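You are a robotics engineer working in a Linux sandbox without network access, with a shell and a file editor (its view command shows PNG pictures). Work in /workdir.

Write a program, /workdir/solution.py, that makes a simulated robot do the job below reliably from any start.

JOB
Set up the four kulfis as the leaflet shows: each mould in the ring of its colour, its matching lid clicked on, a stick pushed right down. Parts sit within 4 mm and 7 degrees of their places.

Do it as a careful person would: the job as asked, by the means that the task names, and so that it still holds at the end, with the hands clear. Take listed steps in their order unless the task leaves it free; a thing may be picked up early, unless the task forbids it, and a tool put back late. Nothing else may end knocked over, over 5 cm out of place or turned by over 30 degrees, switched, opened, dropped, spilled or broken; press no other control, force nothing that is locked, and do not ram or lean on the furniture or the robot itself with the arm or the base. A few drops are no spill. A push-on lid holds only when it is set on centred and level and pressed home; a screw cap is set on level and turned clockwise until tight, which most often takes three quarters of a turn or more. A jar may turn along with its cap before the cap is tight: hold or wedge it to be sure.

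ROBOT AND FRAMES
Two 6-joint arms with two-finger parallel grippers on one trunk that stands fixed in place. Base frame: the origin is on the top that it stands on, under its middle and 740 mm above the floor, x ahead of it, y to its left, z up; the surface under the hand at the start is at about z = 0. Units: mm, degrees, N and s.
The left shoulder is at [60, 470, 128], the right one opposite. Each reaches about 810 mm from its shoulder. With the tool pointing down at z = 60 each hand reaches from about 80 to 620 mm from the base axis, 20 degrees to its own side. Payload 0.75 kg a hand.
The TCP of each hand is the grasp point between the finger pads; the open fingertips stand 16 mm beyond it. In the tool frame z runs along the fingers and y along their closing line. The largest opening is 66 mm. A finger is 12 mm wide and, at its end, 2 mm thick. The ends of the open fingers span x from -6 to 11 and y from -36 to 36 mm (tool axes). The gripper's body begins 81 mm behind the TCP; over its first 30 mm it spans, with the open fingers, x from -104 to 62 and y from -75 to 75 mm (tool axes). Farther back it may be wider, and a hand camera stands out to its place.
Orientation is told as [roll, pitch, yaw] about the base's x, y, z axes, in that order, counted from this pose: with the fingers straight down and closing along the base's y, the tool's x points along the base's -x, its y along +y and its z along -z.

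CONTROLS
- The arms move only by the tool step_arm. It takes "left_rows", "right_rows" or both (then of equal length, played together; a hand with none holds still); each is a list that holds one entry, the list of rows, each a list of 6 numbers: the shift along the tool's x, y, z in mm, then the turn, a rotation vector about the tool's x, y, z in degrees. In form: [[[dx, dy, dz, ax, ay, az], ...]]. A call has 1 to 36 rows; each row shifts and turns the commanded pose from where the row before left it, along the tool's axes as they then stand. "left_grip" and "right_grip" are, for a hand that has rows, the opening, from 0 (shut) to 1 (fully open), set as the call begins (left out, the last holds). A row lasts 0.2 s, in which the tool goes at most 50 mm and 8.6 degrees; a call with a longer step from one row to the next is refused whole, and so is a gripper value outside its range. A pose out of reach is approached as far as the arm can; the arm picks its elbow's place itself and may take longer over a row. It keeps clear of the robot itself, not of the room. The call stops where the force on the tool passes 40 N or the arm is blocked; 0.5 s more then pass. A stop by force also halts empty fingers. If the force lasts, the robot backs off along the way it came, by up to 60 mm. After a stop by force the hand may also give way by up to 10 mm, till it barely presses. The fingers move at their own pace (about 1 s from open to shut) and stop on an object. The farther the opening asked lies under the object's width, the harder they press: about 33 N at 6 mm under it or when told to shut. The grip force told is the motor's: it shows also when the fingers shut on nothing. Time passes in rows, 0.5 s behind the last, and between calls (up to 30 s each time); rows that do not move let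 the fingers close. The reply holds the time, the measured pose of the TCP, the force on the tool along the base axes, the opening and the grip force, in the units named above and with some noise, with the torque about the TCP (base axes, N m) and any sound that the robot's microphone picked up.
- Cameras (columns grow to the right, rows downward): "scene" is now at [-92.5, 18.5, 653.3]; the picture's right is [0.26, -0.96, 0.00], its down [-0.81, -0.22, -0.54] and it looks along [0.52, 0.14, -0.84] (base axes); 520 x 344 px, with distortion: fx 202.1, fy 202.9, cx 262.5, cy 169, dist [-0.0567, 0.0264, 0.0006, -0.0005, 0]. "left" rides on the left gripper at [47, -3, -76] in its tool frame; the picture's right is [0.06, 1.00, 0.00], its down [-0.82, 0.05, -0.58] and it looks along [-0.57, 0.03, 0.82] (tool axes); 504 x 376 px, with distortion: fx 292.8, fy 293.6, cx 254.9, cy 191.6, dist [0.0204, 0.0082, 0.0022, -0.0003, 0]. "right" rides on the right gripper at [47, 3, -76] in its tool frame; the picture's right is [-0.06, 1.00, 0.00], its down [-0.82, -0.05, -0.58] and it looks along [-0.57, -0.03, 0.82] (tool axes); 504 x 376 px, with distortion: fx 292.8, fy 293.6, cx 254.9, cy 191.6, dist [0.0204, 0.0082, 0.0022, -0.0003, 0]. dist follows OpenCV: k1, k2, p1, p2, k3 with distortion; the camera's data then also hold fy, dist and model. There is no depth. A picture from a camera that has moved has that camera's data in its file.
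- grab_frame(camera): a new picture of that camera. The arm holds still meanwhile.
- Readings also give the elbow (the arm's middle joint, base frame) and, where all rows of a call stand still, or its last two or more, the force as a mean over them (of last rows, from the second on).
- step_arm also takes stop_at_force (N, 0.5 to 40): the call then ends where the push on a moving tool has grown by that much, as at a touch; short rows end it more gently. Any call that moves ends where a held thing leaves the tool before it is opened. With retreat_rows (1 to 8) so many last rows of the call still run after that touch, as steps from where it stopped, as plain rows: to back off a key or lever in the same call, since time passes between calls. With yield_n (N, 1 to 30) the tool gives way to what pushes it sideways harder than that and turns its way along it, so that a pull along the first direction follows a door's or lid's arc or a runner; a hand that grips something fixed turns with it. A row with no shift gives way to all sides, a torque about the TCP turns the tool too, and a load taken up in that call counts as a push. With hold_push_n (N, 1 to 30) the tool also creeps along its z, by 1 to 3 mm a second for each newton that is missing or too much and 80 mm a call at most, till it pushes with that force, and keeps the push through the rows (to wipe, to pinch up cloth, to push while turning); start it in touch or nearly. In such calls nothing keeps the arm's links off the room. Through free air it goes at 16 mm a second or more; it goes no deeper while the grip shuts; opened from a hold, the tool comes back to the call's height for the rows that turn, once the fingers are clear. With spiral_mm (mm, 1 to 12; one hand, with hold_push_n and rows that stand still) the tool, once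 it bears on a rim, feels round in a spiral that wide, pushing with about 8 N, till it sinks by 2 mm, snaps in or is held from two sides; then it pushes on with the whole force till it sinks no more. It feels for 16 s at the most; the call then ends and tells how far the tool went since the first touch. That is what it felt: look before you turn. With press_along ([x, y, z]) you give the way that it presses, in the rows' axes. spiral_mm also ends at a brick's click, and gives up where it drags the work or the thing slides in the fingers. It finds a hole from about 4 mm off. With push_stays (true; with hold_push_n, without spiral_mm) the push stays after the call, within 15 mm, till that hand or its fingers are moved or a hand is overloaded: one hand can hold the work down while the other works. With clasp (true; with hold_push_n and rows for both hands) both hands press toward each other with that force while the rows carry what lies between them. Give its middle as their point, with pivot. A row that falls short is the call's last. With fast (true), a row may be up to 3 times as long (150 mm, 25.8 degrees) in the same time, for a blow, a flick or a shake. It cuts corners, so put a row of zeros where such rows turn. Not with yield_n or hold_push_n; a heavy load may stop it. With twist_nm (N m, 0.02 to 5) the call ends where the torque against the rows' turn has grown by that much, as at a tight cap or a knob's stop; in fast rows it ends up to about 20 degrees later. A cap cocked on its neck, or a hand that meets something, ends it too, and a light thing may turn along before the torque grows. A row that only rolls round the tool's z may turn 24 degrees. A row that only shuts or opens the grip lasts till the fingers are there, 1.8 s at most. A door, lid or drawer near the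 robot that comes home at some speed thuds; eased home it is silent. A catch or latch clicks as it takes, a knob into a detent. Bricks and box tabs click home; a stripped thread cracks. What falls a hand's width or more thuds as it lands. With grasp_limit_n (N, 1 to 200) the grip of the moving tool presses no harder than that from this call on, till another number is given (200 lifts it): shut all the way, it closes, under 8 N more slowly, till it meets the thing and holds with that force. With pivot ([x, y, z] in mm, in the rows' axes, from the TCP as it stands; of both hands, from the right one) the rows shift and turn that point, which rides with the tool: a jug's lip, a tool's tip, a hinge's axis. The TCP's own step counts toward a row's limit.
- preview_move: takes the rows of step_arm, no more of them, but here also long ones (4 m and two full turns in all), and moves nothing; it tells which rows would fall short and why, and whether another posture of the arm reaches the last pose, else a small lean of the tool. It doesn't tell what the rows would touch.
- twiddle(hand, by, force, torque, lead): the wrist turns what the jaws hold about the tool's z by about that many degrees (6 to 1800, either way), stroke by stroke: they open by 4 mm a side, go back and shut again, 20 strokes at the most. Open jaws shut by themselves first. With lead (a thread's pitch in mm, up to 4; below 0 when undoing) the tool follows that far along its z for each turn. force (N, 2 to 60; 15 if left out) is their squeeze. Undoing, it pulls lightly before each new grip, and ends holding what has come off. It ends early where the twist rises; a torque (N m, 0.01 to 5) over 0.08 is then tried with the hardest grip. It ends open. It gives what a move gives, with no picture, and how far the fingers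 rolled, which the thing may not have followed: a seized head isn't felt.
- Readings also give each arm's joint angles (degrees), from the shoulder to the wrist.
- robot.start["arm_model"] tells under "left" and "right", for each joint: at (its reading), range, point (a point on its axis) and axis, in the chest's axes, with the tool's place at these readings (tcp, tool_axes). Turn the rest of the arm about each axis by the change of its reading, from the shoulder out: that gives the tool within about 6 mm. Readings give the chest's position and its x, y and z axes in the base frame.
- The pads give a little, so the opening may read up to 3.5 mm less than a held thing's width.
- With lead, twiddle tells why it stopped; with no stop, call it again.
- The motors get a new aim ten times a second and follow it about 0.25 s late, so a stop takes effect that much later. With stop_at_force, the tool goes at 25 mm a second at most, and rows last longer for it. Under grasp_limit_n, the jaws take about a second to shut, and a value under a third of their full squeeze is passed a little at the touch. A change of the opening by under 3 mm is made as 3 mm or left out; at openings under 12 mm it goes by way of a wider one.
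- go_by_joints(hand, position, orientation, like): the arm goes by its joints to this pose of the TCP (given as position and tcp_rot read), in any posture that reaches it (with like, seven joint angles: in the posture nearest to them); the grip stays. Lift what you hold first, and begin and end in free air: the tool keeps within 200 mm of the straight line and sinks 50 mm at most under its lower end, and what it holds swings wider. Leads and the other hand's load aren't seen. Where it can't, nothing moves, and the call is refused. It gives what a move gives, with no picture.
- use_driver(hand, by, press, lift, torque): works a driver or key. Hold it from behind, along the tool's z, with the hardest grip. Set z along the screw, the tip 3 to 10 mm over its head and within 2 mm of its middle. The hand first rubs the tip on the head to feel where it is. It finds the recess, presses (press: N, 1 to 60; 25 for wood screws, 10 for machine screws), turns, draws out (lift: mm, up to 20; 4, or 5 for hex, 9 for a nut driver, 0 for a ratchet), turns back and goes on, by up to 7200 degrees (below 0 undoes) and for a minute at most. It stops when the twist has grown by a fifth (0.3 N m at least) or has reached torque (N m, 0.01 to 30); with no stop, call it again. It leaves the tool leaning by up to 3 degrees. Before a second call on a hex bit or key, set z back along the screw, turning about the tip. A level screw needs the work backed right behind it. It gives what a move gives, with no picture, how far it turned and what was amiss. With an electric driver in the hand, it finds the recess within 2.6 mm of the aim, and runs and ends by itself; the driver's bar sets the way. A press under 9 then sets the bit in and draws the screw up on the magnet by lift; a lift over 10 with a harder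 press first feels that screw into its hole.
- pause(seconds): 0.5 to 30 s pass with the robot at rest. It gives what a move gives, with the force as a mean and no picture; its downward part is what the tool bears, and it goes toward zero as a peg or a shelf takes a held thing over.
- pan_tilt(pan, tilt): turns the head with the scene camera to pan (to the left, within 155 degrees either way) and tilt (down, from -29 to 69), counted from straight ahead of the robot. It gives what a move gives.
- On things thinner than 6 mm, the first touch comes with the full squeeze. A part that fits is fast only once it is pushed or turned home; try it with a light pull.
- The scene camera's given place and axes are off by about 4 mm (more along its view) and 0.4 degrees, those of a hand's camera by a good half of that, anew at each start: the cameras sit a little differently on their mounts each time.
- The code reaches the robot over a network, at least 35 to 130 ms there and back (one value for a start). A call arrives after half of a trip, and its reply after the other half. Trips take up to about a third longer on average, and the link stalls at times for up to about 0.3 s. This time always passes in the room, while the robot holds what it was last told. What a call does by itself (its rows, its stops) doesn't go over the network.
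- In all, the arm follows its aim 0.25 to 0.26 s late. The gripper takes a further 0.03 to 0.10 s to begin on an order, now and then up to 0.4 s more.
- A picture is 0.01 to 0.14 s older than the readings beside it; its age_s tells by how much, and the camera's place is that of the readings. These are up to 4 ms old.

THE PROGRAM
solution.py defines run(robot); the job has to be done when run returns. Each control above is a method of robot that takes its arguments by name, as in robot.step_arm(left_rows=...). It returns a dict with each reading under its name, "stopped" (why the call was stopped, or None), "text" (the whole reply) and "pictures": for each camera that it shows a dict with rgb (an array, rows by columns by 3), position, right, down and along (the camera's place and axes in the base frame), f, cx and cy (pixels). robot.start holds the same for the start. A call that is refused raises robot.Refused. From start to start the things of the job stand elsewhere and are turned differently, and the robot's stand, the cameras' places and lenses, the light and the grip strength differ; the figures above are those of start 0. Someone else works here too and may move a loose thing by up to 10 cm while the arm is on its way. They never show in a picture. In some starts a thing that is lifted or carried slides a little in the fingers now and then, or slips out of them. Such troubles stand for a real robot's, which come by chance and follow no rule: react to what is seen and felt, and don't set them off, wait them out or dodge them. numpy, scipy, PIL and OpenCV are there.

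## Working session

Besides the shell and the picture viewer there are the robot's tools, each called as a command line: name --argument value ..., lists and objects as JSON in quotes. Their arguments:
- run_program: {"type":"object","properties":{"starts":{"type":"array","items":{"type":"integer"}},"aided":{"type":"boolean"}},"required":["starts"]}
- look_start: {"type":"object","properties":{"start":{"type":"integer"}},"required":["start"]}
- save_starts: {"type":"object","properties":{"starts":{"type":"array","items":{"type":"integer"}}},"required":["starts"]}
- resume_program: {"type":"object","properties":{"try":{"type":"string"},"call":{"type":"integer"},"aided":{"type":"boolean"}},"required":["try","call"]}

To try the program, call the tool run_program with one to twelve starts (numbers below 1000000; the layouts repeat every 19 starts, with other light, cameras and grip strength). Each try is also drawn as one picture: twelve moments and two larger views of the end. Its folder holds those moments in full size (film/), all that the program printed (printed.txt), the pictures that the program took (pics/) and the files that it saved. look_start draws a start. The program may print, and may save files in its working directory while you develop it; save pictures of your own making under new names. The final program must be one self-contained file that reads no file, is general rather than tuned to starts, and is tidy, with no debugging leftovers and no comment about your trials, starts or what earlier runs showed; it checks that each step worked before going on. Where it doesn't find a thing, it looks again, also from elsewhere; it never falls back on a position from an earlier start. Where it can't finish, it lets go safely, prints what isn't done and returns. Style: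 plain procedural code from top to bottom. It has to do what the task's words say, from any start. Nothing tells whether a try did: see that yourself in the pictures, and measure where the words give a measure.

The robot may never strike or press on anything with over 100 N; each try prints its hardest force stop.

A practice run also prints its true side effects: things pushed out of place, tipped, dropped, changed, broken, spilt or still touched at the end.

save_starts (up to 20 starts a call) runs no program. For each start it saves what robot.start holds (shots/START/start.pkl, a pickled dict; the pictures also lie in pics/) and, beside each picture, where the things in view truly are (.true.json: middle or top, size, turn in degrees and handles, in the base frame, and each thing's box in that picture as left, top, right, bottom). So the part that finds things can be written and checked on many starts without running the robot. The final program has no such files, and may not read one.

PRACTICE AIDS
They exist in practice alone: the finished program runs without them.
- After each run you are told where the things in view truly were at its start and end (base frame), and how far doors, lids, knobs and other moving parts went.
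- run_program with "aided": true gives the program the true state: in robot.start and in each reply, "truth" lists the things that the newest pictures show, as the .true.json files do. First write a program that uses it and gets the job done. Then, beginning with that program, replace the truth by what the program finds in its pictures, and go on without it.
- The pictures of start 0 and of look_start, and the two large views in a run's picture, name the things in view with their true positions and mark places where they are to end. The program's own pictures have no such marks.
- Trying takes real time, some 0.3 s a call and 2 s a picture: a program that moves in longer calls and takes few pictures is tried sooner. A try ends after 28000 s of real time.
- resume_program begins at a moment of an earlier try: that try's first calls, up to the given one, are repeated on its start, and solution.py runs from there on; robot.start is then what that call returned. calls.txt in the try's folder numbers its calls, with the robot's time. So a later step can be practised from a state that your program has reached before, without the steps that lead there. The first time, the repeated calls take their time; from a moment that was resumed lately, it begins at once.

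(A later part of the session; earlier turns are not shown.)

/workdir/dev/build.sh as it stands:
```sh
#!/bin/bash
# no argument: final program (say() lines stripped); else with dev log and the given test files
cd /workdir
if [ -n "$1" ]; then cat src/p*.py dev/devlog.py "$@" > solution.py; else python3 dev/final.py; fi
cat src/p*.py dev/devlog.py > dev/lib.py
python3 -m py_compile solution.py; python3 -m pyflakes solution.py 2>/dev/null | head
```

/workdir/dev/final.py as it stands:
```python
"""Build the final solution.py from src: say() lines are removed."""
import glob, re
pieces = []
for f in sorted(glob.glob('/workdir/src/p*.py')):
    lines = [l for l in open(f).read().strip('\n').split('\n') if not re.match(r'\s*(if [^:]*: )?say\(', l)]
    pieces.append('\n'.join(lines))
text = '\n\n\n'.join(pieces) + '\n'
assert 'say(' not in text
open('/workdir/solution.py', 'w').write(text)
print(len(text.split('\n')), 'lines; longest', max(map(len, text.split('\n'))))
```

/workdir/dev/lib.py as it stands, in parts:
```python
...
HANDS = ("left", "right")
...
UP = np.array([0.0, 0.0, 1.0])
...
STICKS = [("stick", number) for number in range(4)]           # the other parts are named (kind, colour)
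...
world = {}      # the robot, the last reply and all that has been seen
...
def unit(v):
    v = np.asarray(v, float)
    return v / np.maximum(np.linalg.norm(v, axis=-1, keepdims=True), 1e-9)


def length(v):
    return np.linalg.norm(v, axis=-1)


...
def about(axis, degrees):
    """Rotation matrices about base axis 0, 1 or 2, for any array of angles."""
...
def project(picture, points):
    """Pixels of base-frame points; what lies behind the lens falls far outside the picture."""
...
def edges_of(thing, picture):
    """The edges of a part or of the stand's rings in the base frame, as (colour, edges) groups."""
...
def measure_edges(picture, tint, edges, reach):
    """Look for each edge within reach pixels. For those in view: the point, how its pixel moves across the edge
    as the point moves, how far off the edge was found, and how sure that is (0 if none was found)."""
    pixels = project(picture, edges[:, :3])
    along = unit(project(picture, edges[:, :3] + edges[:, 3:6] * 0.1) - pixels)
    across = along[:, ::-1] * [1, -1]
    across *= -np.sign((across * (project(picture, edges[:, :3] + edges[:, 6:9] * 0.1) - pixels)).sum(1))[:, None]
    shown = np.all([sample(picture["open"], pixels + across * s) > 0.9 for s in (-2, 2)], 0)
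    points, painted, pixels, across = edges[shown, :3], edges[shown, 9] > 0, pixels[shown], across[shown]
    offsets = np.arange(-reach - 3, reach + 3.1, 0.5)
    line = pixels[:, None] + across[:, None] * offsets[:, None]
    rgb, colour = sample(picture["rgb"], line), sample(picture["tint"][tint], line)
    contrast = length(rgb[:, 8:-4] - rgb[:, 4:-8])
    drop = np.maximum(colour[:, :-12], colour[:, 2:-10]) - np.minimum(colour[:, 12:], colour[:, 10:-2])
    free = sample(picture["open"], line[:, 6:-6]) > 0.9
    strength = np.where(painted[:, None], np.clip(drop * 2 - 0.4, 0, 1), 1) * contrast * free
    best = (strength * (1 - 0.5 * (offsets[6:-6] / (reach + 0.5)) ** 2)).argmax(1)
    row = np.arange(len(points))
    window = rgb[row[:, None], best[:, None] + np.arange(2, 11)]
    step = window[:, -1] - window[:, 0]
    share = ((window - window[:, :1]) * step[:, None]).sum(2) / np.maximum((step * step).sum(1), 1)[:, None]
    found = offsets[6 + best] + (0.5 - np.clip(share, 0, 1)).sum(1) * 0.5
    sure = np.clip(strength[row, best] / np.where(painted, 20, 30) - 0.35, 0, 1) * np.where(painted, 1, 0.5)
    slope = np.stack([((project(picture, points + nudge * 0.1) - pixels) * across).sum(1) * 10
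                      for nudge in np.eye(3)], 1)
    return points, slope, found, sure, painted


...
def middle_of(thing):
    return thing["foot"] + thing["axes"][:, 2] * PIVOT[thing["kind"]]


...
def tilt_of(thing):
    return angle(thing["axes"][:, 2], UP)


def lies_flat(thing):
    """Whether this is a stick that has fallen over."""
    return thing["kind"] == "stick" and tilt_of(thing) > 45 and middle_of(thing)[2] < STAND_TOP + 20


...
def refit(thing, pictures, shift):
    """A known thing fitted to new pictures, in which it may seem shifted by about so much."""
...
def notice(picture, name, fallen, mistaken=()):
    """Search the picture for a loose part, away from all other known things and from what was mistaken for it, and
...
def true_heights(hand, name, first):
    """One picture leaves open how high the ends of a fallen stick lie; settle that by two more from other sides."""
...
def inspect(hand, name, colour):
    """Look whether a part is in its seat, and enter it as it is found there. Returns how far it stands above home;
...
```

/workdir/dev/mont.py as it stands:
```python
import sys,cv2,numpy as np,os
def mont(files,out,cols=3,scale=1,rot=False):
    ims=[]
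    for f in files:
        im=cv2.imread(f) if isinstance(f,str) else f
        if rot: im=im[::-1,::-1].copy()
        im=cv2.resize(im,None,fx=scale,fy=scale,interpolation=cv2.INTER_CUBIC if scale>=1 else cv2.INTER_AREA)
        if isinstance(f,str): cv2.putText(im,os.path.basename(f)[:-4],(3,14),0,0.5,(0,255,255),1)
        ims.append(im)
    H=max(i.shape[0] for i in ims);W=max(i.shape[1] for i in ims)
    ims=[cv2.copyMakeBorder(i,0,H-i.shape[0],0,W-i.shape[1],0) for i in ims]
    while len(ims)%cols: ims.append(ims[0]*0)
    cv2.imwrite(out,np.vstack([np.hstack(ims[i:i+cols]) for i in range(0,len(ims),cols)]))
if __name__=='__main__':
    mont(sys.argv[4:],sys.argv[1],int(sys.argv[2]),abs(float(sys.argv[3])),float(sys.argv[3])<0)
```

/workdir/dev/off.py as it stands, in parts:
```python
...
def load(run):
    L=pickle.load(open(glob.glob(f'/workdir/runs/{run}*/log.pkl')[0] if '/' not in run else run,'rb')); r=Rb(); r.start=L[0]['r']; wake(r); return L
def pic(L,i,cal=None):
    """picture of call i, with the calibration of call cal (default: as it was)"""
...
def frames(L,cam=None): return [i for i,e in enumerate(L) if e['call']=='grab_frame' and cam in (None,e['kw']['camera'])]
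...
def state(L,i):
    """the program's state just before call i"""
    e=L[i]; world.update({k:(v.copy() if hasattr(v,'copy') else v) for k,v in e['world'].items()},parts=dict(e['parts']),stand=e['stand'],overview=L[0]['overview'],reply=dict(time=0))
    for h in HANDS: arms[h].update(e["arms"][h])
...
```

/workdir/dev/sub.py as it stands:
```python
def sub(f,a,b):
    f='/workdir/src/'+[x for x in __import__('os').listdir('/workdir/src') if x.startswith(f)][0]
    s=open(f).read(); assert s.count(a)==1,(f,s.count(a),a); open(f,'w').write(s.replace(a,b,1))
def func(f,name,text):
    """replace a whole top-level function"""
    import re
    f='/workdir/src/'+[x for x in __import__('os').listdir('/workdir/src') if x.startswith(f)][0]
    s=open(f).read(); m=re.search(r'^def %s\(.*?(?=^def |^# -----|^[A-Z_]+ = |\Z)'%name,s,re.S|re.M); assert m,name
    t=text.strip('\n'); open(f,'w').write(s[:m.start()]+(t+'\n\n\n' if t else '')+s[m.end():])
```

View /workdir/v/a.png

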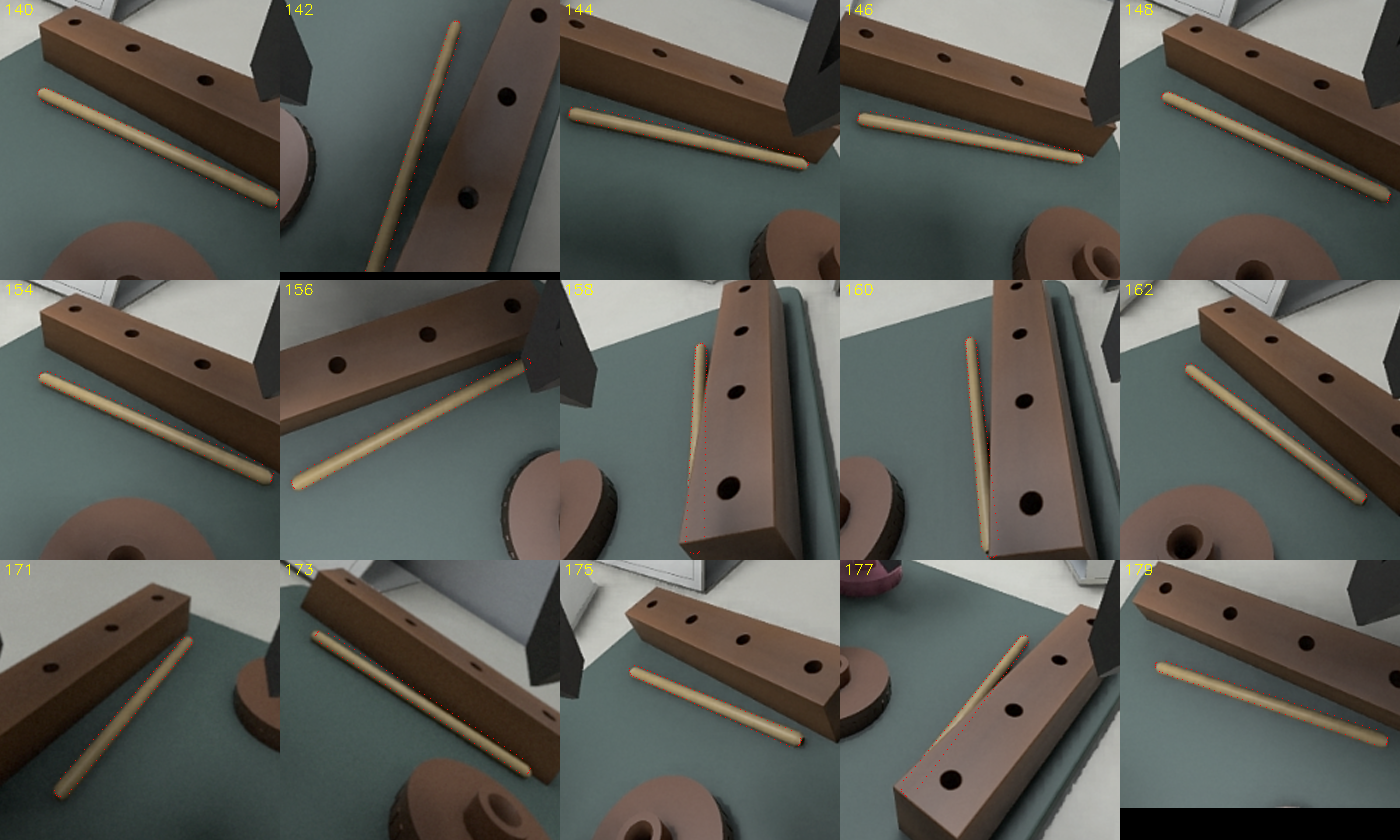

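```bash
cd /workdir; ./py - <<'E'
from off import *
def widths(p,t):
    (tint,e),=edges_of(t,p); e=e[np.abs(e[:,3:6]@t['axes'][:,2])>0.99]
    pts,sl,off,sure,pa=measure_edges(p,tint,e,3)
    side=sl@np.cross(t['axes'][:,2],unit(p['eye']-t['foot']))>0
    k=sure>0.1
    if min((k&side).sum(),(k&~side).sum())<6: return None
    return np.round([np.median(off[k&side])+np.median(off[k&~side]), 6*p['f']/length(middle_of(t)-p['eye'])],1)
L=load('runs/028_start20/log.pkl')
out=[]
for i in frames(L):
    if 140<=i<=181:
        state(L,i); p=pic(L,i)
        axes=about(2,97)@about(1,90); tt=dict(name=('stick',3),kind='stick',tint='wood',axes=axes,foot=np.array([463.5,-169,12.5]))
        out.append(widths(p,refit(tt,[p],7.0)))
print([o.tolist() for o in out if o is not None])
for run in ('20','23','26','37'):
    L=load(f'runs/027_start{run}/log.pkl'); res={'up':[],'board':[],'table':[]}
    for i in frames(L)[60::2]:
        if i+1>=len(L) or 'world' not in L[i]: continue
        state(L,i); world.setdefault('rack',None); p=pic(L,i)
        for n,t in L[i+1]['parts'].items():
            if n[0]=='stick' and length(middle_of(t)-p['eye'])<260:
                f=refit(t,[p],4.0)
                if f['support']>0.45 and f['seen']>40:
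                    w=widths(p,f)
                    if w is not None: res['up' if tilt_of(f)<30 else 'board' if middle_of(f)[2]>8 else 'table'].append([*w,f['support']])
    print(run,{k:(len(v),np.percentile(v,[10,50,90],axis=0).round(1).T.tolist()) for k,v in res.items() if v})
E
```

```text
[[-2.3, 9.3], [-2.0, 9.4], [-2.5, 9.7], [-2.3, 8.9], [-2.3, 8.8], [-1.9, 5.2], [-1.7, 4.8], [-2.2, 9.2], [-2.0, 9.6], [-0.7, 8.9], [-2.0, 8.6], [-2.0, 8.6], [-1.8, 5.1], [-1.6, 4.8], [-0.4, 3.7], [-1.4, 9.3], [-2.7, 8.9], [-2.1, 8.1], [-1.4, 8.2], [-2.4, 8.1], [-1.2, 3.9]]
20 {'up': (17, [[-0.1, 0.0, 0.0], [7.6, 9.6, 12.0], [0.7, 1.0, 1.0]]), 'board': (4, [[-0.8, -0.2, 0.4], [7.7, 11.0, 14.3], [0.7, 0.8, 0.9]]), 'table': (16, [[-1.1, 0.3, 0.9], [8.6, 8.8, 13.4], [0.6, 0.7, 1.0]])}
23 {'up': (21, [[-0.2, 0.0, 0.0], [8.1, 9.1, 13.6], [0.9, 1.0, 1.0]]), 'board': (3, [[-0.6, 1.1, 1.2], [9.4, 9.6, 10.5], [0.8, 0.9, 1.0]]), 'table': (32, [[-1.3, 0.6, 1.4], [7.8, 8.8, 11.5], [0.6, 0.8, 1.0]])}
26 {'up': (20, [[-0.1, 0.0, 0.1], [7.5, 10.4, 14.9], [0.8, 1.0, 1.0]]), 'board': (24, [[-2.3, -1.5, 0.4], [7.5, 8.9, 11.5], [0.5, 0.6, 0.9]]), 'table': (14, [[-1.4, -1.0, 1.1], [8.7, 8.8, 10.7], [0.6, 0.8, 1.0]])}
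37 {'up': (23, [[-0.1, 0.0, 0.1], [8.7, 10.6, 13.7], [0.8, 1.0, 1.0]]), 'board': (3, [[-2.0, -1.8, -1.4], [9.2, 10.3, 11.7], [0.6, 0.6, 0.8]]), 'table': (15, [[-0.8, 0.6, 0.9], [8.6, 8.8, 11.4], [0.8, 0.9, 1.0]])}
```

```bash
cd /workdir; cp dev/lib.py dev/lib_before.py; ./py - <<'E'
from sub import *
sub('p3','''    slope = np.stack([((project(''','''    if tint == "wood" and painted.any():                # by its shading a stick may seem thinner or thicker than it is
        sides = [found[(sure > 0.1) & (across @ across[-1] * side > 0.9)] for side in (-1, 1)]
        if min(map(len, sides)) > 5:
            found -= np.clip(np.mean([np.median(side) for side in sides]), -1.3, 0.7)
    slope = np.stack([((project(''')
E
dev/build.sh dev/t_rack.py; cat > dev/fp.py <<'E'
import sys, importlib
from off import *
import lib
if sys.argv[1]=='old':
    import lib_before, inspect
    exec(inspect.getsource(lib_before.measure_edges), lib.__dict__)
tp=fp=fn=0; sup=[]; bad=[]
for run in ('20','23','26','27','37','38'):
    L=load(f'runs/027_start{run}/log.pkl')
    for i in frames(L)[::2]:
        if i+1>=len(L) or 'world' not in L[i] or L[i]['kw']['camera']=='scene': continue
        if ('lid','pink') not in L[i]['world']['done']: continue
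        missing=[n for n in STICKS if n not in L[i]['parts']]
        if not missing or any(L[i]['arms'][h]['held'] for h in HANDS): continue
        state(L,i); world['rack']=None; p=pic(L,i)
        # where fallen sticks truly are about now
        tr=[np.array(t['centre']) for j in range(max(i-25,0),min(i+25,len(L))) for t in L[j]['r'].get('truth',[]) if t['name'].endswith('stick') and 30<t['tilt']<150]
        if notice(p,missing[0],True):
            s=world['parts'][missing[0]]; m=s['foot']+s['axes'][:,2]*57.5
            if tr and min(length((m-t)[:2]) for t in tr)<45: tp+=1; sup.append(s['support'])
            else: fp+=1; bad.append((run,i,m.round().tolist(),round(float(tilt_of(s))),round(float(s['support']),2),s['seen']))
        else: fn+=1
print(sys.argv[1],'true',tp,'false',fp,'none',fn,np.percentile(sup,[10,50]).round(2)); print(bad)
E
(./py dev/fp.py old > /tmp/fp_old.txt 2>&1 &) ; ./py dev/fp.py new; sleep 10; cat /tmp/fp_old.txt
```

```text
new true 46 false 46 none 138 [0.8  0.93]
[('20', 8, [514.0, -12.0, 18.0], 72, 0.86, 83), ('20', 21, [495.0, -18.0, 18.0], 72, 0.85, 68), ('20', 26, [501.0, -51.0, 29.0], 55, 0.87, 52), ('20', 48, [482.0, -170.0, 69.0], 0, 0.92, 64), ('20', 521, [463.0, -110.0, 29.0], 55, 0.83, 84), ('20', 639, [533.0, 68.0, 29.0], 55, 0.96, 53), ('20', 799, [459.0, 222.0, 29.0], 55, 0.95, 74), ('20', 894, [532.0, 70.0, 29.0], 55, 0.95, 57), ('20', 899, [504.0, -171.0, 29.0], 55, 0.82, 84), ('20', 937, [523.0, -166.0, 29.0], 55, 0.96, 84), ('20', 956, [521.0, 32.0, 29.0], 55, 0.94, 54), ('20', 1021, [517.0, -131.0, 29.0], 55, 0.87, 84), ('20', 1025, [454.0, 177.0, 29.0], 55, 0.88, 50), ('20', 1105, [517.0, -131.0, 29.0], 55, 0.87, 84), ('20', 1109, [456.0, 178.0, 29.0], 55, 0.81, 53), ('23', 8, [435.0, -148.0, 68.0], 1, 0.94, 62), ('23',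 26, [468.0, -144.0, 64.0], 1, 0.98, 60), ('23', 49, [437.0, -265.0, 68.0], 1, 0.92, 62), ('23', 748, [445.0, -256.0, 29.0], 55, 0.95, 66), ('26', 8, [422.0, -137.0, 61.0], 3, 1.0, 49), ('26', 12, [431.0, -183.0, 64.0], 3, 0.92, 60), ('26', 16, [432.0, -245.0, 66.0], 2, 1.0, 61), ('26', 25, [440.0, -175.0, 68.0], 0, 0.98, 62), ('26', 29, [438.0, -148.0, 69.0], 0, 0.83, 65), ('26', 44, [438.0, -267.0, 67.0], 0, 0.95, 62), ('26', 766, [469.0, -241.0, 29.0], 55, 0.87, 53), ('27', 8, [455.0, -100.0, 65.0], 1, 0.97, 60), ('27', 34, [446.0, -32.0, 68.0], 2, 0.94, 62), ('27', 548, [391.0, 233.0, 29.0], 55, 0.96, 80), ('27', 553, [427.0, 192.0, 71.0], 2, 1.0, 63), ('27', 775, [460.0, -117.0, 29.0], 55, 0.83, 84), ('27', 976, [379.0, 234.0, 29.0], 55, 0.96, 46), ('27', 1129, [443.0, 21.0, 29.0], 55, 0.98, 84), ('37', 21, [230.0, 43.0, 29.0], 55, 0.94, 69), ('37', 30, [259.0, 119.0, 66.0], 3, 0.89, 61), ('37', 521, [563.0, -344.0, 6.0], 90, 0.94, 51), ('37', 540, [310.0, 7.0, 29.0], 55, 0.96, 47), ('38', 12, [469.0, -94.0, 18.0], 72, 0.83, 84), ('38', 17, [447.0, -83.0, 18.0], 72, 0.9, 82), ('38', 31, [325.0, 73.0, 66.0], 1, 0.81, 57), ('38', 36, [532.0, -153.0, 6.0], 90, 0.84, 51), ('38', 46, [476.0, -225.0, 67.0], 0, 1.0, 62), ('38', 636, [603.0, -209.0, 6.0], 90, 0.94, 62), ('38', 642, [465.0, -66.0, 29.0], 55, 0.98, 84), ('38', 697, [523.0, -163.0, 29.0], 55, 0.95, 56), ('38', 701, [559.0, -149.0, 18.0], 72, 0.95, 62)]
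old true 33 false 38 none 159 [0.79 0.9 ]
[('20', 21, [496.0, -18.0, 18.0], 72, 0.84, 68), ('20', 26, [501.0, -51.0, 29.0], 55, 0.81, 54), ('20', 48, [484.0, -169.0, 68.0], 0, 0.92, 62), ('20', 799, [454.0, 222.0, 29.0], 55, 0.8, 51), ('20', 899, [506.0, -165.0, 29.0], 56, 0.83, 84), ('20', 941, [519.0, -149.0, 29.0], 55, 0.8, 83), ('20', 994, [521.0, -162.0, 29.0], 55, 0.96, 84), ('20', 1021, [520.0, -125.0, 29.0], 55, 0.92, 84), ('23', 8, [435.0, -149.0, 68.0], 1, 0.94, 62), ('23', 26, [468.0, -144.0, 64.0], 1, 0.98, 60), ('23', 49, [439.0, -264.0, 67.0], 1, 0.89, 62), ('23', 717, [451.0, -49.0, 29.0], 55, 0.81, 84), ('23', 722, [528.0, -214.0, 18.0], 72, 0.87, 47), ('23', 748, [475.0, -230.0, 18.0], 72, 0.9, 60), ('26', 8, [423.0, -138.0, 61.0], 3, 1.0, 49), ('26', 12, [431.0, -184.0, 64.0], 3, 0.92, 60), ('26', 16, [434.0, -204.0, 68.0], 2, 1.0, 62), ('26', 25, [442.0, -176.0, 68.0], 0, 1.0, 62), ('26', 29, [438.0, -142.0, 61.0], 1, 0.9, 59), ('26', 44, [451.0, -217.0, 61.0], 0, 0.97, 58), ('26', 766, [467.0, -244.0, 29.0], 55, 0.87, 54), ('27', 8, [453.0, -97.0, 67.0], 1, 0.95, 62), ('27', 34, [446.0, -32.0, 69.0], 2, 0.94, 62), ('27', 536, [452.0, 32.0, 74.0], 0, 0.82, 45), ('27', 553, [427.0, 190.0, 72.0], 2, 0.98, 64), ('27', 775, [460.0, -118.0, 29.0], 55, 0.81, 85), ('27', 976, [423.0, 124.0, 29.0], 55, 0.85, 48), ('37', 12, [451.0, -138.0, 18.0], 72, 0.87, 84), ('37', 21, [235.0, 39.0, 29.0], 55, 0.89, 79), ('37', 30, [257.0, 96.0, 67.0], 3, 0.9, 62), ('37', 540, [309.0, 5.0, 29.0], 55, 0.92, 48), ('38', 12, [467.0, -78.0, 29.0], 55, 0.79, 84), ('38', 17, [281.0, 76.0, 29.0], 55, 0.93, 45), ('38', 31, [327.0, 72.0, 68.0], 1, 0.8, 59), ('38', 36, [532.0, -152.0, 6.0], 90, 0.83, 52), ('38', 46, [480.0, -223.0, 65.0], 0, 1.0, 60), ('38', 642, [460.0, -66.0, 29.0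], 55, 0.92, 84), ('38', 701, [501.0, -205.0, 29.0], 55, 0.93, 59)]
```

```bash
cd /workdir; cat > dev/th.py <<'E'
from off import *
import lib, re
for run in ('027_start20','027_start23','027_start26','027_start27','027_start37','027_start38','028_start20'):
    L=load(f'runs/{run}/log.pkl'); out=[]
    for l in open(f'runs/{run}/log.txt'):
        if ' heights ' not in l: continue
        i=int(l.split()[0][1:]); fr=[j for j in frames(L) if j<=i][-3:]
        state(L,i); world['rack']=None
        ps=[pic(L,j) for j in fr]; state(L,i); world['rack']=None
        for p in ps: p['sight']=UP
        name=[n for n in STICKS if n in L[i]['parts'] and n in L[i+1]['parts'] and L[i]['parts'][n] is not L[i+1]['parts'][n] and lies_flat(L[i]['parts'][n])]
        if not name: continue
        it=iter(ps[1:]); lib.look_at=lambda *a,**k: next(it); lib.say=lambda *a: None
        lib.true_heights(ps[0]['camera'],name[0],ps[0]); s=world['parts'][name[0]]
        m=s['foot']+s['axes'][:,2]*57.5
        tr=[np.array(t['centre']) for j in fr for t in L[j]['r'].get('truth',[]) if t['name'].endswith('stick')]
        out.append((i,float(round(s['support'],2)),int(min([length(m-t) for t in tr]+[999]))))
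    print(run,out)
E
./py dev/th.py
```

```text
027_start20 [(538, 0.74, 20), (571, 0.96, 5), (578, 0.97, 6), (691, 0.78, 4), (723, 0.96, 5), (825, 0.73, 7), (1130, 0.71, 5)]
027_start23 [(614, 0.93, 1), (646, 0.95, 2), (766, 0.94, 1), (777, 0.81, 4), (788, 0.92, 1), (810, 0.88, 3), (821, 0.91, 1), (883, 0.96, 1), (906, 0.93, 1), (929, 0.82, 1), (967, 0.9, 2), (1011, 0.66, 1), (1024, 0.9, 1), (1076, 0.79, 8)]
027_start26 [(619, 0.9, 1), (646, 0.86, 2), (715, 0.94, 2), (788, 0.84, 2), (821, 0.93, 2), (887, 0.44, 44), (902, 0.89, 1), (930, 0.93, 4), (976, 0.68, 2), (983, 0.9, 2), (990, 0.96, 2)]
027_start27 [(568, 0.65, 43), (592, 0.93, 11), (664, 0.89, 9), (742, 0.83, 9), (857, 0.67, 9), (872, 0.74, 9), (883, 0.64, 9), (898, 0.76, 9), (909, 0.75, 9), (1067, 0.9, 11), (1140, 0.63, 10), (1171, 0.91, 11), (1217, 0.9, 11)]
027_start37 [(408, 0.93, 4), (428, 0.95, 4), (450, 0.99, 4), (565, 0.91, 4), (637, 0.77, 3), (648, 0.94, 3), (719, 0.93, 4)]
027_start38 [(520, 0.69, 16), (526, 0.82, 4), (591, 0.96, 7), (765, 0.95, 5), (802, 0.86, 4), (871, 0.99, 4)]
028_start20 [(144, 0.98, 5), (158, 0.74, 5), (173, 0.98, 7), (181, 0.47, 46)]
```

```bash
cd /workdir; ls; ls src dev; wc -l src/*; cat dev/build.sh
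```

```text
__pycache__
dev
log.txt
pics
py
runs
shots
solution.py
src
start0
v
dev:
base0.py
build.sh
cases.py
devlog.py
drops.py
errmodel.py
fake.py
final.py
fing.py
fit_stand0.py
fp.py
fric.py
jm.py
kin.py
lib.py
lib_before.py
mont.py
moves.py
off.py
old
reach.py
sub.py
t_collect.py
t_creep.py
t_drop.py
t_full.py
t_job1.py
t_over.py
t_rack.py
t_resume.py
t_settle.py
th.py
vis0.py
why.py

src:
p1_base.py
p2_motion.py
p3_vision.py
p4_plan.py
p5_calibrate.py
p6_find.py
p7_grasp.py
p8_handle.py
p9_run.py
  196 src/p1_base.py
  146 src/p2_motion.py
  345 src/p3_vision.py
  167 src/p4_plan.py
   77 src/p5_calibrate.py
  285 src/p6_find.py
  217 src/p7_grasp.py
  299 src/p8_handle.py
  169 src/p9_run.py
 1901 total
#!/bin/bash
# no argument: final program (say() lines stripped); else with dev log and the given test files
cd /workdir
if [ -n "$1" ]; then cat src/p*.py dev/devlog.py "$@" > solution.py; else python3 dev/final.py; fi
cat src/p*.py dev/devlog.py > dev/lib.py
python3 -m py_compile solution.py; python3 -m pyflakes solution.py 2>/dev/null | head
```

```bash
cd /workdir; cat src/p6*
```

```text
# ---------------------------------------------------------------- finding and following things

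def in_base(hand):
    """What the hand holds, in the base frame."""
    tip, tool = hand_pose(hand)
    held = arms[hand]["held"]
    return dict(held, foot=tip + tool @ held["foot"], axes=tool @ held["axes"])


def others_than(name):
    things = [*world["parts"].values(), world["stand"], *(in_base(hand) for hand in HANDS if arms[hand]["held"])]
    return [thing for thing in things if thing and thing["name"] != name]


def tilt_of(thing):
    return angle(thing["axes"][:, 2], UP)


def lies_flat(thing):
    """Whether this is a stick that has fallen over."""
    return thing["kind"] == "stick" and tilt_of(thing) > 45 and middle_of(thing)[2] < STAND_TOP + 20


def look_at(hand, target, distance, slant, ignoring=(), unlike=(), row=110.0):
    """A picture of a place from about this far and this slanted from straight down, past all things but those to
    ignore, and not along the sights in unlike. None if the hand can't get to see it."""
    arm = arms[hand]
    q, sight = view_poses(hand, target, distance * np.array([1.0, 1.15, 1.35, 1.6, 1.9, 2.2]),
                          slant + np.array([-12, 0, 12]), row, (-30, 0, 30), range(-120, 121, 15))
    if not len(q) or must_stop():
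        return None
    eyes = camera_pose(hand, q)[0]
    cost = strain(q) + np.abs(angle(sight, -UP) - slant) / 25 + 3 * (length(eyes - target) / distance - 1)
    cost += length(q - arm["q"]) / 100
    cost += sum(8 * np.maximum(1 - angle(sight[:, :2], other[:2]) / 60, 0) for other in unlike)
    if ignoring:
        others = [thing for thing in others_than(None) if thing["name"] not in ignoring]
        cost += sum(2 * hidden(np.tile(target + shift, (len(q), 1)), eyes, others) for shift in (0, *spokes(4) * 14))
    rays = target - sight[:, None] * np.arange(35.0, distance - 30, 15.0)[:, None]
    cost += np.maximum(28 - cKDTree(arm_cloud(OTHER[hand])).query(rays)[0].min(1), 0) / 2
    points, floor = hand_points(FULL_GAP)[::3], BOARD_TOP if world["rack"] else 115.0
    for batch in np.array_split(q[np.argsort(cost)], len(q) // 40 + 1):
        for pose in batch[clearance(hand, batch, points, floor=floor) > 20][:4]:
            if travel(hand, pose, 2):
                if arm["gap"] < FULL_GAP - 3:
                    grip(hand, FULL_GAP)
                picture = take_picture(hand)
                return dict(picture, sight=unit(target - picture["eye"]))
    return None


def refit(thing, pictures, shift):
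    """A known thing fitted to new pictures, in which it may seem shifted by about so much."""
    tips = thing["kind"] == "lid" and thing["name"] not in world["done"] or tilt_of(thing) > COCKED / 2
    spread = [shift, shift, shift * 0.5] + [shift if tips else 1.0] * 3
    if thing["kind"] == "stand":
        spread[3:] = 0.3, 0.3, shift / 2
    elif lies_flat(thing):
        spread[2:5] = 0.2, 0.3, 0.3
    reach = np.clip(shift * 1.6 * pictures[-1]["f"] / length(middle_of(thing) - pictures[-1]["eye"]), 4, 16)
    starts = [[*np.geomspace(reach, 2, 5).round(), 2]] + [[4, 3, 2, 2]] * int(reach > 6)
    return max((fit(thing, pictures, spread, reaches, others_than(thing["name"])) for reaches in starts), key=proof)


def proof(thing):
    return thing["support"] * min(thing["seen"] / EDGES[thing["kind"]], 1.0) ** 0.3


def plain(thing, share=1.0):
    """Whether a fit is a sure sighting; a thing that is where it was expected needs only a share of the proof."""
    kind = thing["kind"]
    return thing["support"] >= SUPPORT[kind] * (0.7 + 0.3 * share) and thing["seen"] >= EDGES[kind] * share


def notice(picture, name, fallen, mistaken=()):
    """Search the picture for a loose part, away from all other known things and from what was mistaken for it, and
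    enter it if it is plainly there."""
    kind, others, stand = name[0], others_than(name), world["stand"]
    area = picture["open"].copy()
    for colour in [name[1]] if fallen and kind != "stick" else COLOURS:
        ring = ring_offset(colour) + spokes(12) * 32 + UP * STAND_TOP
        blank(area, picture, stand["foot"] + ring @ stand["axes"].T)
    for other in [*others, *mistaken]:
        if other is not stand:
            blank(area, picture, body_of(other))
    found = []
    for guess in search(dict(picture, open=area), kind, "wood" if kind == "stick" else name[1], 3, fallen):
        racked = kind == "stick" and tilt_of(guess) < 45
        part = refit({**guess, "name": name, "hidden below": RACK_TOP + 4 if racked else -50}, [picture], 7.0)
        if plain(part) and all(distance_to(other, middle_of(part)) > 16 * racked for other in others):
            found.append((part["support"] + 0.3 * guess["score"] + 0.2 * racked, part))
    if found:
        world["parts"][name] = max(found, key=lambda entry: entry[0])[1]
    return bool(found)


def sweep(names, around=None):
    """Look over the table till the named parts are all found. A part that was lost is looked for near around first,
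    and each sighting of it is checked from close by."""
    spots = TABLE_SPOTS if around is None else [around[:2], *sorted(TABLE_SPOTS, key=lambda s: length(s - around[:2]))]
    for slant in (40, 22):
        mistaken = []
        for spot in spots:
            missing = [name for name in names if name not in world["parts"]]
            if not missing:
                return True
            hand = "left" if spot[1] > 40 else "right"
            park(OTHER[hand])
            picture = look_at(hand, np.r_[spot, 40.0], 320, slant, row=125.0)
            for name in missing if picture else ():
                if notice(picture, name, around is not None or slant < 40, mistaken) and around is not None:
                    if not examine(hand, name):
                        say('MISTAKEN', middle_of(world['parts'][name]))
                        mistaken.append(world["parts"].pop(name))
    return all(name in world["parts"] for name in names)


def place_rack():
    """The rack lies under the row of sticks. It follows them for as long as all four stand in it."""
    feet = np.array([part["foot"] * [1, 1, 0] for name, part in world["parts"].items()
                     if name[0] == "stick" and tilt_of(part) < 20 and name not in world["seated"]])
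    if len(feet) > (3 if world["rack"] else 1):
        x, y, _ = np.linalg.svd(feet - feet.mean(0))[2][0]
        world["rack"] = dict(kind="rack", foot=np.median(feet, 0), axes=about(2, np.degrees(np.arctan2(y, x))))


def keep_track(picture, shift=7.0):
    """Bring the loose parts that the picture should show up to date. Returns the names of those that it does show."""
    shown = set()
    for name, part in list(world["parts"].items()):
        if name not in world["seated"] and length(middle_of(part) - picture["eye"]) < 330:
            fitted = refit(part, [picture], shift)
            if plain(fitted, 0.5):
                shown.add(name)
                if plain(fitted):
                    world["parts"][name] = fitted
            elif fitted["seen"] >= EDGES[name[0]] and notice(picture, name, False):
                shown.add(name)
    if world["rack"]:
        place_rack()
    return shown


def look_for(hand, name, slant):
    """Look closely at a loose part, from a second side if need be, and enter it as it is seen. Returns the picture
    that shows it, or None."""
    part, sights = world["parts"][name], []
    for _ in range(2):
        picture = look_at(hand, middle_of(part), 200, slant, [name], sights)
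        if picture:
            sights.append(picture["sight"])
            if name in keep_track(picture) or notice(picture, name, True):
                return picture
            shifted = [dict(part, foot=part["foot"] + picture["axes"] @ shift) for shift in spokes(6) * 12]
            best = max((refit(guess, [picture], 7.0) for guess in shifted), key=proof)
            if plain(best, 0.7):
                world["parts"][name] = best
                return picture
    return None


def true_heights(hand, name, first):
    """One picture leaves open how high the ends of a fallen stick lie; settle that by two more from other sides."""
    stick, pictures = world["parts"][name], [first]
    for slant in (12, 50):
        picture = look_at(hand, middle_of(stick), 200, slant, [name], [p["sight"] for p in pictures])
        pictures += [picture] if picture else []
    eye, heights = first["eye"], np.arange(3.0, 90.0, 3.0)[:, None]
    ends = [eye + (end["foot"] - eye) * (heights - eye[2]) / (end["foot"] - eye)[2] for end in (stick, end_for_end(stick))]
    axes = np.array([frame_of(top - foot) for foot in ends[0] for top in ends[1]])
    feet = (ends[0][:, None] + ends[1]).reshape(-1, 3) / 2 - axes[..., 2] * HEIGHT["stick"] / 2
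    best = np.argmax(sum(match(picture, "wood", pattern("stick"), feet, axes) for picture in pictures))
    fits = [fit(guess, pictures, [6, 6, 3, 3, 3, 3], (7, 5, 3, 2, 2), others_than(name))
            for guess in (stick, dict(stick, foot=feet[best], axes=axes[best]))]
    say('  heights', [(f['foot'], end_for_end(f)['foot'], round(f['support'], 2), f['seen']) for f in fits])
    stick = max(fits, key=proof)
    world["parts"][name] = end_for_end(stick) if tilt_of(stick) > 90 else stick


def examine(hand, name):
    """Make sure where a loose part is: which way up if it is a lid, how high if it is a fallen stick. False if it is
    not there."""
    picture = look_for(hand, name, 45)
    part = world["parts"][name]
    if picture and name[0] == "lid":
        turned = dict(part, foot=part["foot"] + part["axes"][:, 2] * SKIRT_TOP, axes=part["axes"] * [-1, 1, -1])
        ways = [part, refit(turned, [picture], 7.0)]
        say('  ways', [(round(tilt_of(w)), round(w['support'], 2), w['seen']) for w in ways])
        world["parts"][name] = max(ways, key=lambda way: way["support"] + 0.11 * (tilt_of(way) > 90))
    elif picture and lies_flat(part):
        true_heights(hand, name, picture)
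    return picture is not None


def check_stand(hand, colour):
    """Look at the stand about one ring, and let all that is in it follow if it has been moved."""
    old, sights = world["stand"], []
    for distance, slant in ((210, 40), (300, 40), (330, 25), (280, 50)):
        ring = middle_of(old) + old["axes"] @ ring_offset(colour) * 0.6
        picture = look_at(hand, ring, distance, slant, unlike=sights, row=85.0)
        if not picture:
            continue
        sights.append(picture["sight"])
        new = refit(old, [picture], 4.0)
        if not plain(new, 0.5):
            guess = search_stand(picture)
            new = refit(guess, [picture], 8.0) if guess["score"] > 0.25 else new
        if plain(new, 0.5):
            move_stand(new)
            return True
    return False


def move_stand(new):
    old = world["stand"]
    axes = about(2, np.degrees(np.arctan2(*new["axes"][1::-1, 0])))
    world["stand"] = dict(old, foot=(middle_of(new) - UP * STAND_TOP) * [1, 1, 0], axes=axes)
    for name in world["seated"]:
        part = world["parts"][name]
        foot = world["stand"]["foot"] + axes @ old["axes"].T @ (part["foot"] - old["foot"])
        world["parts"][name] = dict(part, foot=foot)


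def seat(name, colour):
    """Where a part belongs."""
    stand = world["stand"]
    return dict(name=name, kind=name[0], tint="wood" if name[0] == "stick" else colour, axes=np.eye(3),
                foot=stand["foot"] + stand["axes"] @ ring_offset(colour) + UP * HOME[name[0]])


def under(kind, colour):
    """The thing that takes a part of this kind."""
    return world["stand"] if kind == "mould" else world["parts"]["mould" if kind == "lid" else "lid", colour]


def anchored(picture, anchor):
    """The picture with its camera shifted so that the anchor is seen just where it is believed to be."""
    seen = refit(anchor, [picture], 5.0)
    say('  anchor', anchor['name'], middle_of(seen) - middle_of(anchor), seen['support'], seen['seen'], 'sight', unit(middle_of(anchor) - picture['eye']), round(length(middle_of(anchor) - picture['eye'])))
    return dict(picture, eye=picture["eye"] + middle_of(anchor) - middle_of(seen)) if plain(seen, 0.4) else None


def seated_poses(goal):
    """The ways in which a part can sit in its seat, in groups: straight, and failing that askew."""
    if goal["kind"] == "stick":
        return [[dict(goal, foot=goal["foot"] + UP * rise) for rise in (0, 20, 40, 60)]]
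    rim = goal["foot"] * [1, 1, 0] + UP * MOUTH[goal["kind"]]
    return [[goal], [dict(goal, foot=rim + UP * 2 + axes @ (goal["foot"] - rim), axes=axes)
                     for axes in turn(spokes(6) * COCKED)]]


def inspect(hand, name, colour):
    """Look whether a part is in its seat, and enter it as it is found there. Returns how far it stands above home;
    None if it is not there."""
    goal, sights = seat(name, colour), []
    anchor = under("stick", colour) if name[0] == "stick" else world["stand"]
    world["parts"][name] = goal
    for attempt in range(4):
        aim = goal["foot"] * [1, 1, 0] + UP * (MOUTH[name[0]] + 10)
        picture = look_at(hand, aim, 200, 58, [name, anchor["name"], "stand", ("mould", colour)], sights, 100.0)
        if not picture:
            hand = OTHER[hand]
            park(OTHER[hand])
            continue
        sights.append(picture["sight"])
        view = anchored(picture, anchor)
        for guesses in seated_poses(goal):
            part = max((refit(guess, [view or picture], 3.0 if view else 5.0) for guess in guesses), key=proof)
            if plain(part, 0.3):
                break
        off = middle_of(part) - middle_of(goal)
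        say('  inspect', name, off, 'tilt %.1f' % tilt_of(part), '%.2f' % part['support'], part['seen'])
        if plain(part, 0.3) and length(off[:2]) < 4 + attempt and tilt_of(part) < COCKED / 2 and (view or attempt):
            world["parts"][name], world["seated"][name] = dict(goal, foot=goal["foot"] + UP * max(off[2], 0)), colour
            stand = refit(world["stand"], [picture], 3.0)
            if plain(stand, 0.6):
                move_stand(stand)
            return off[2]
        if plain(part, 0.6) and attempt > 1:
            world["parts"][name] = part
            return None
    del world["parts"][name]
    return None
```

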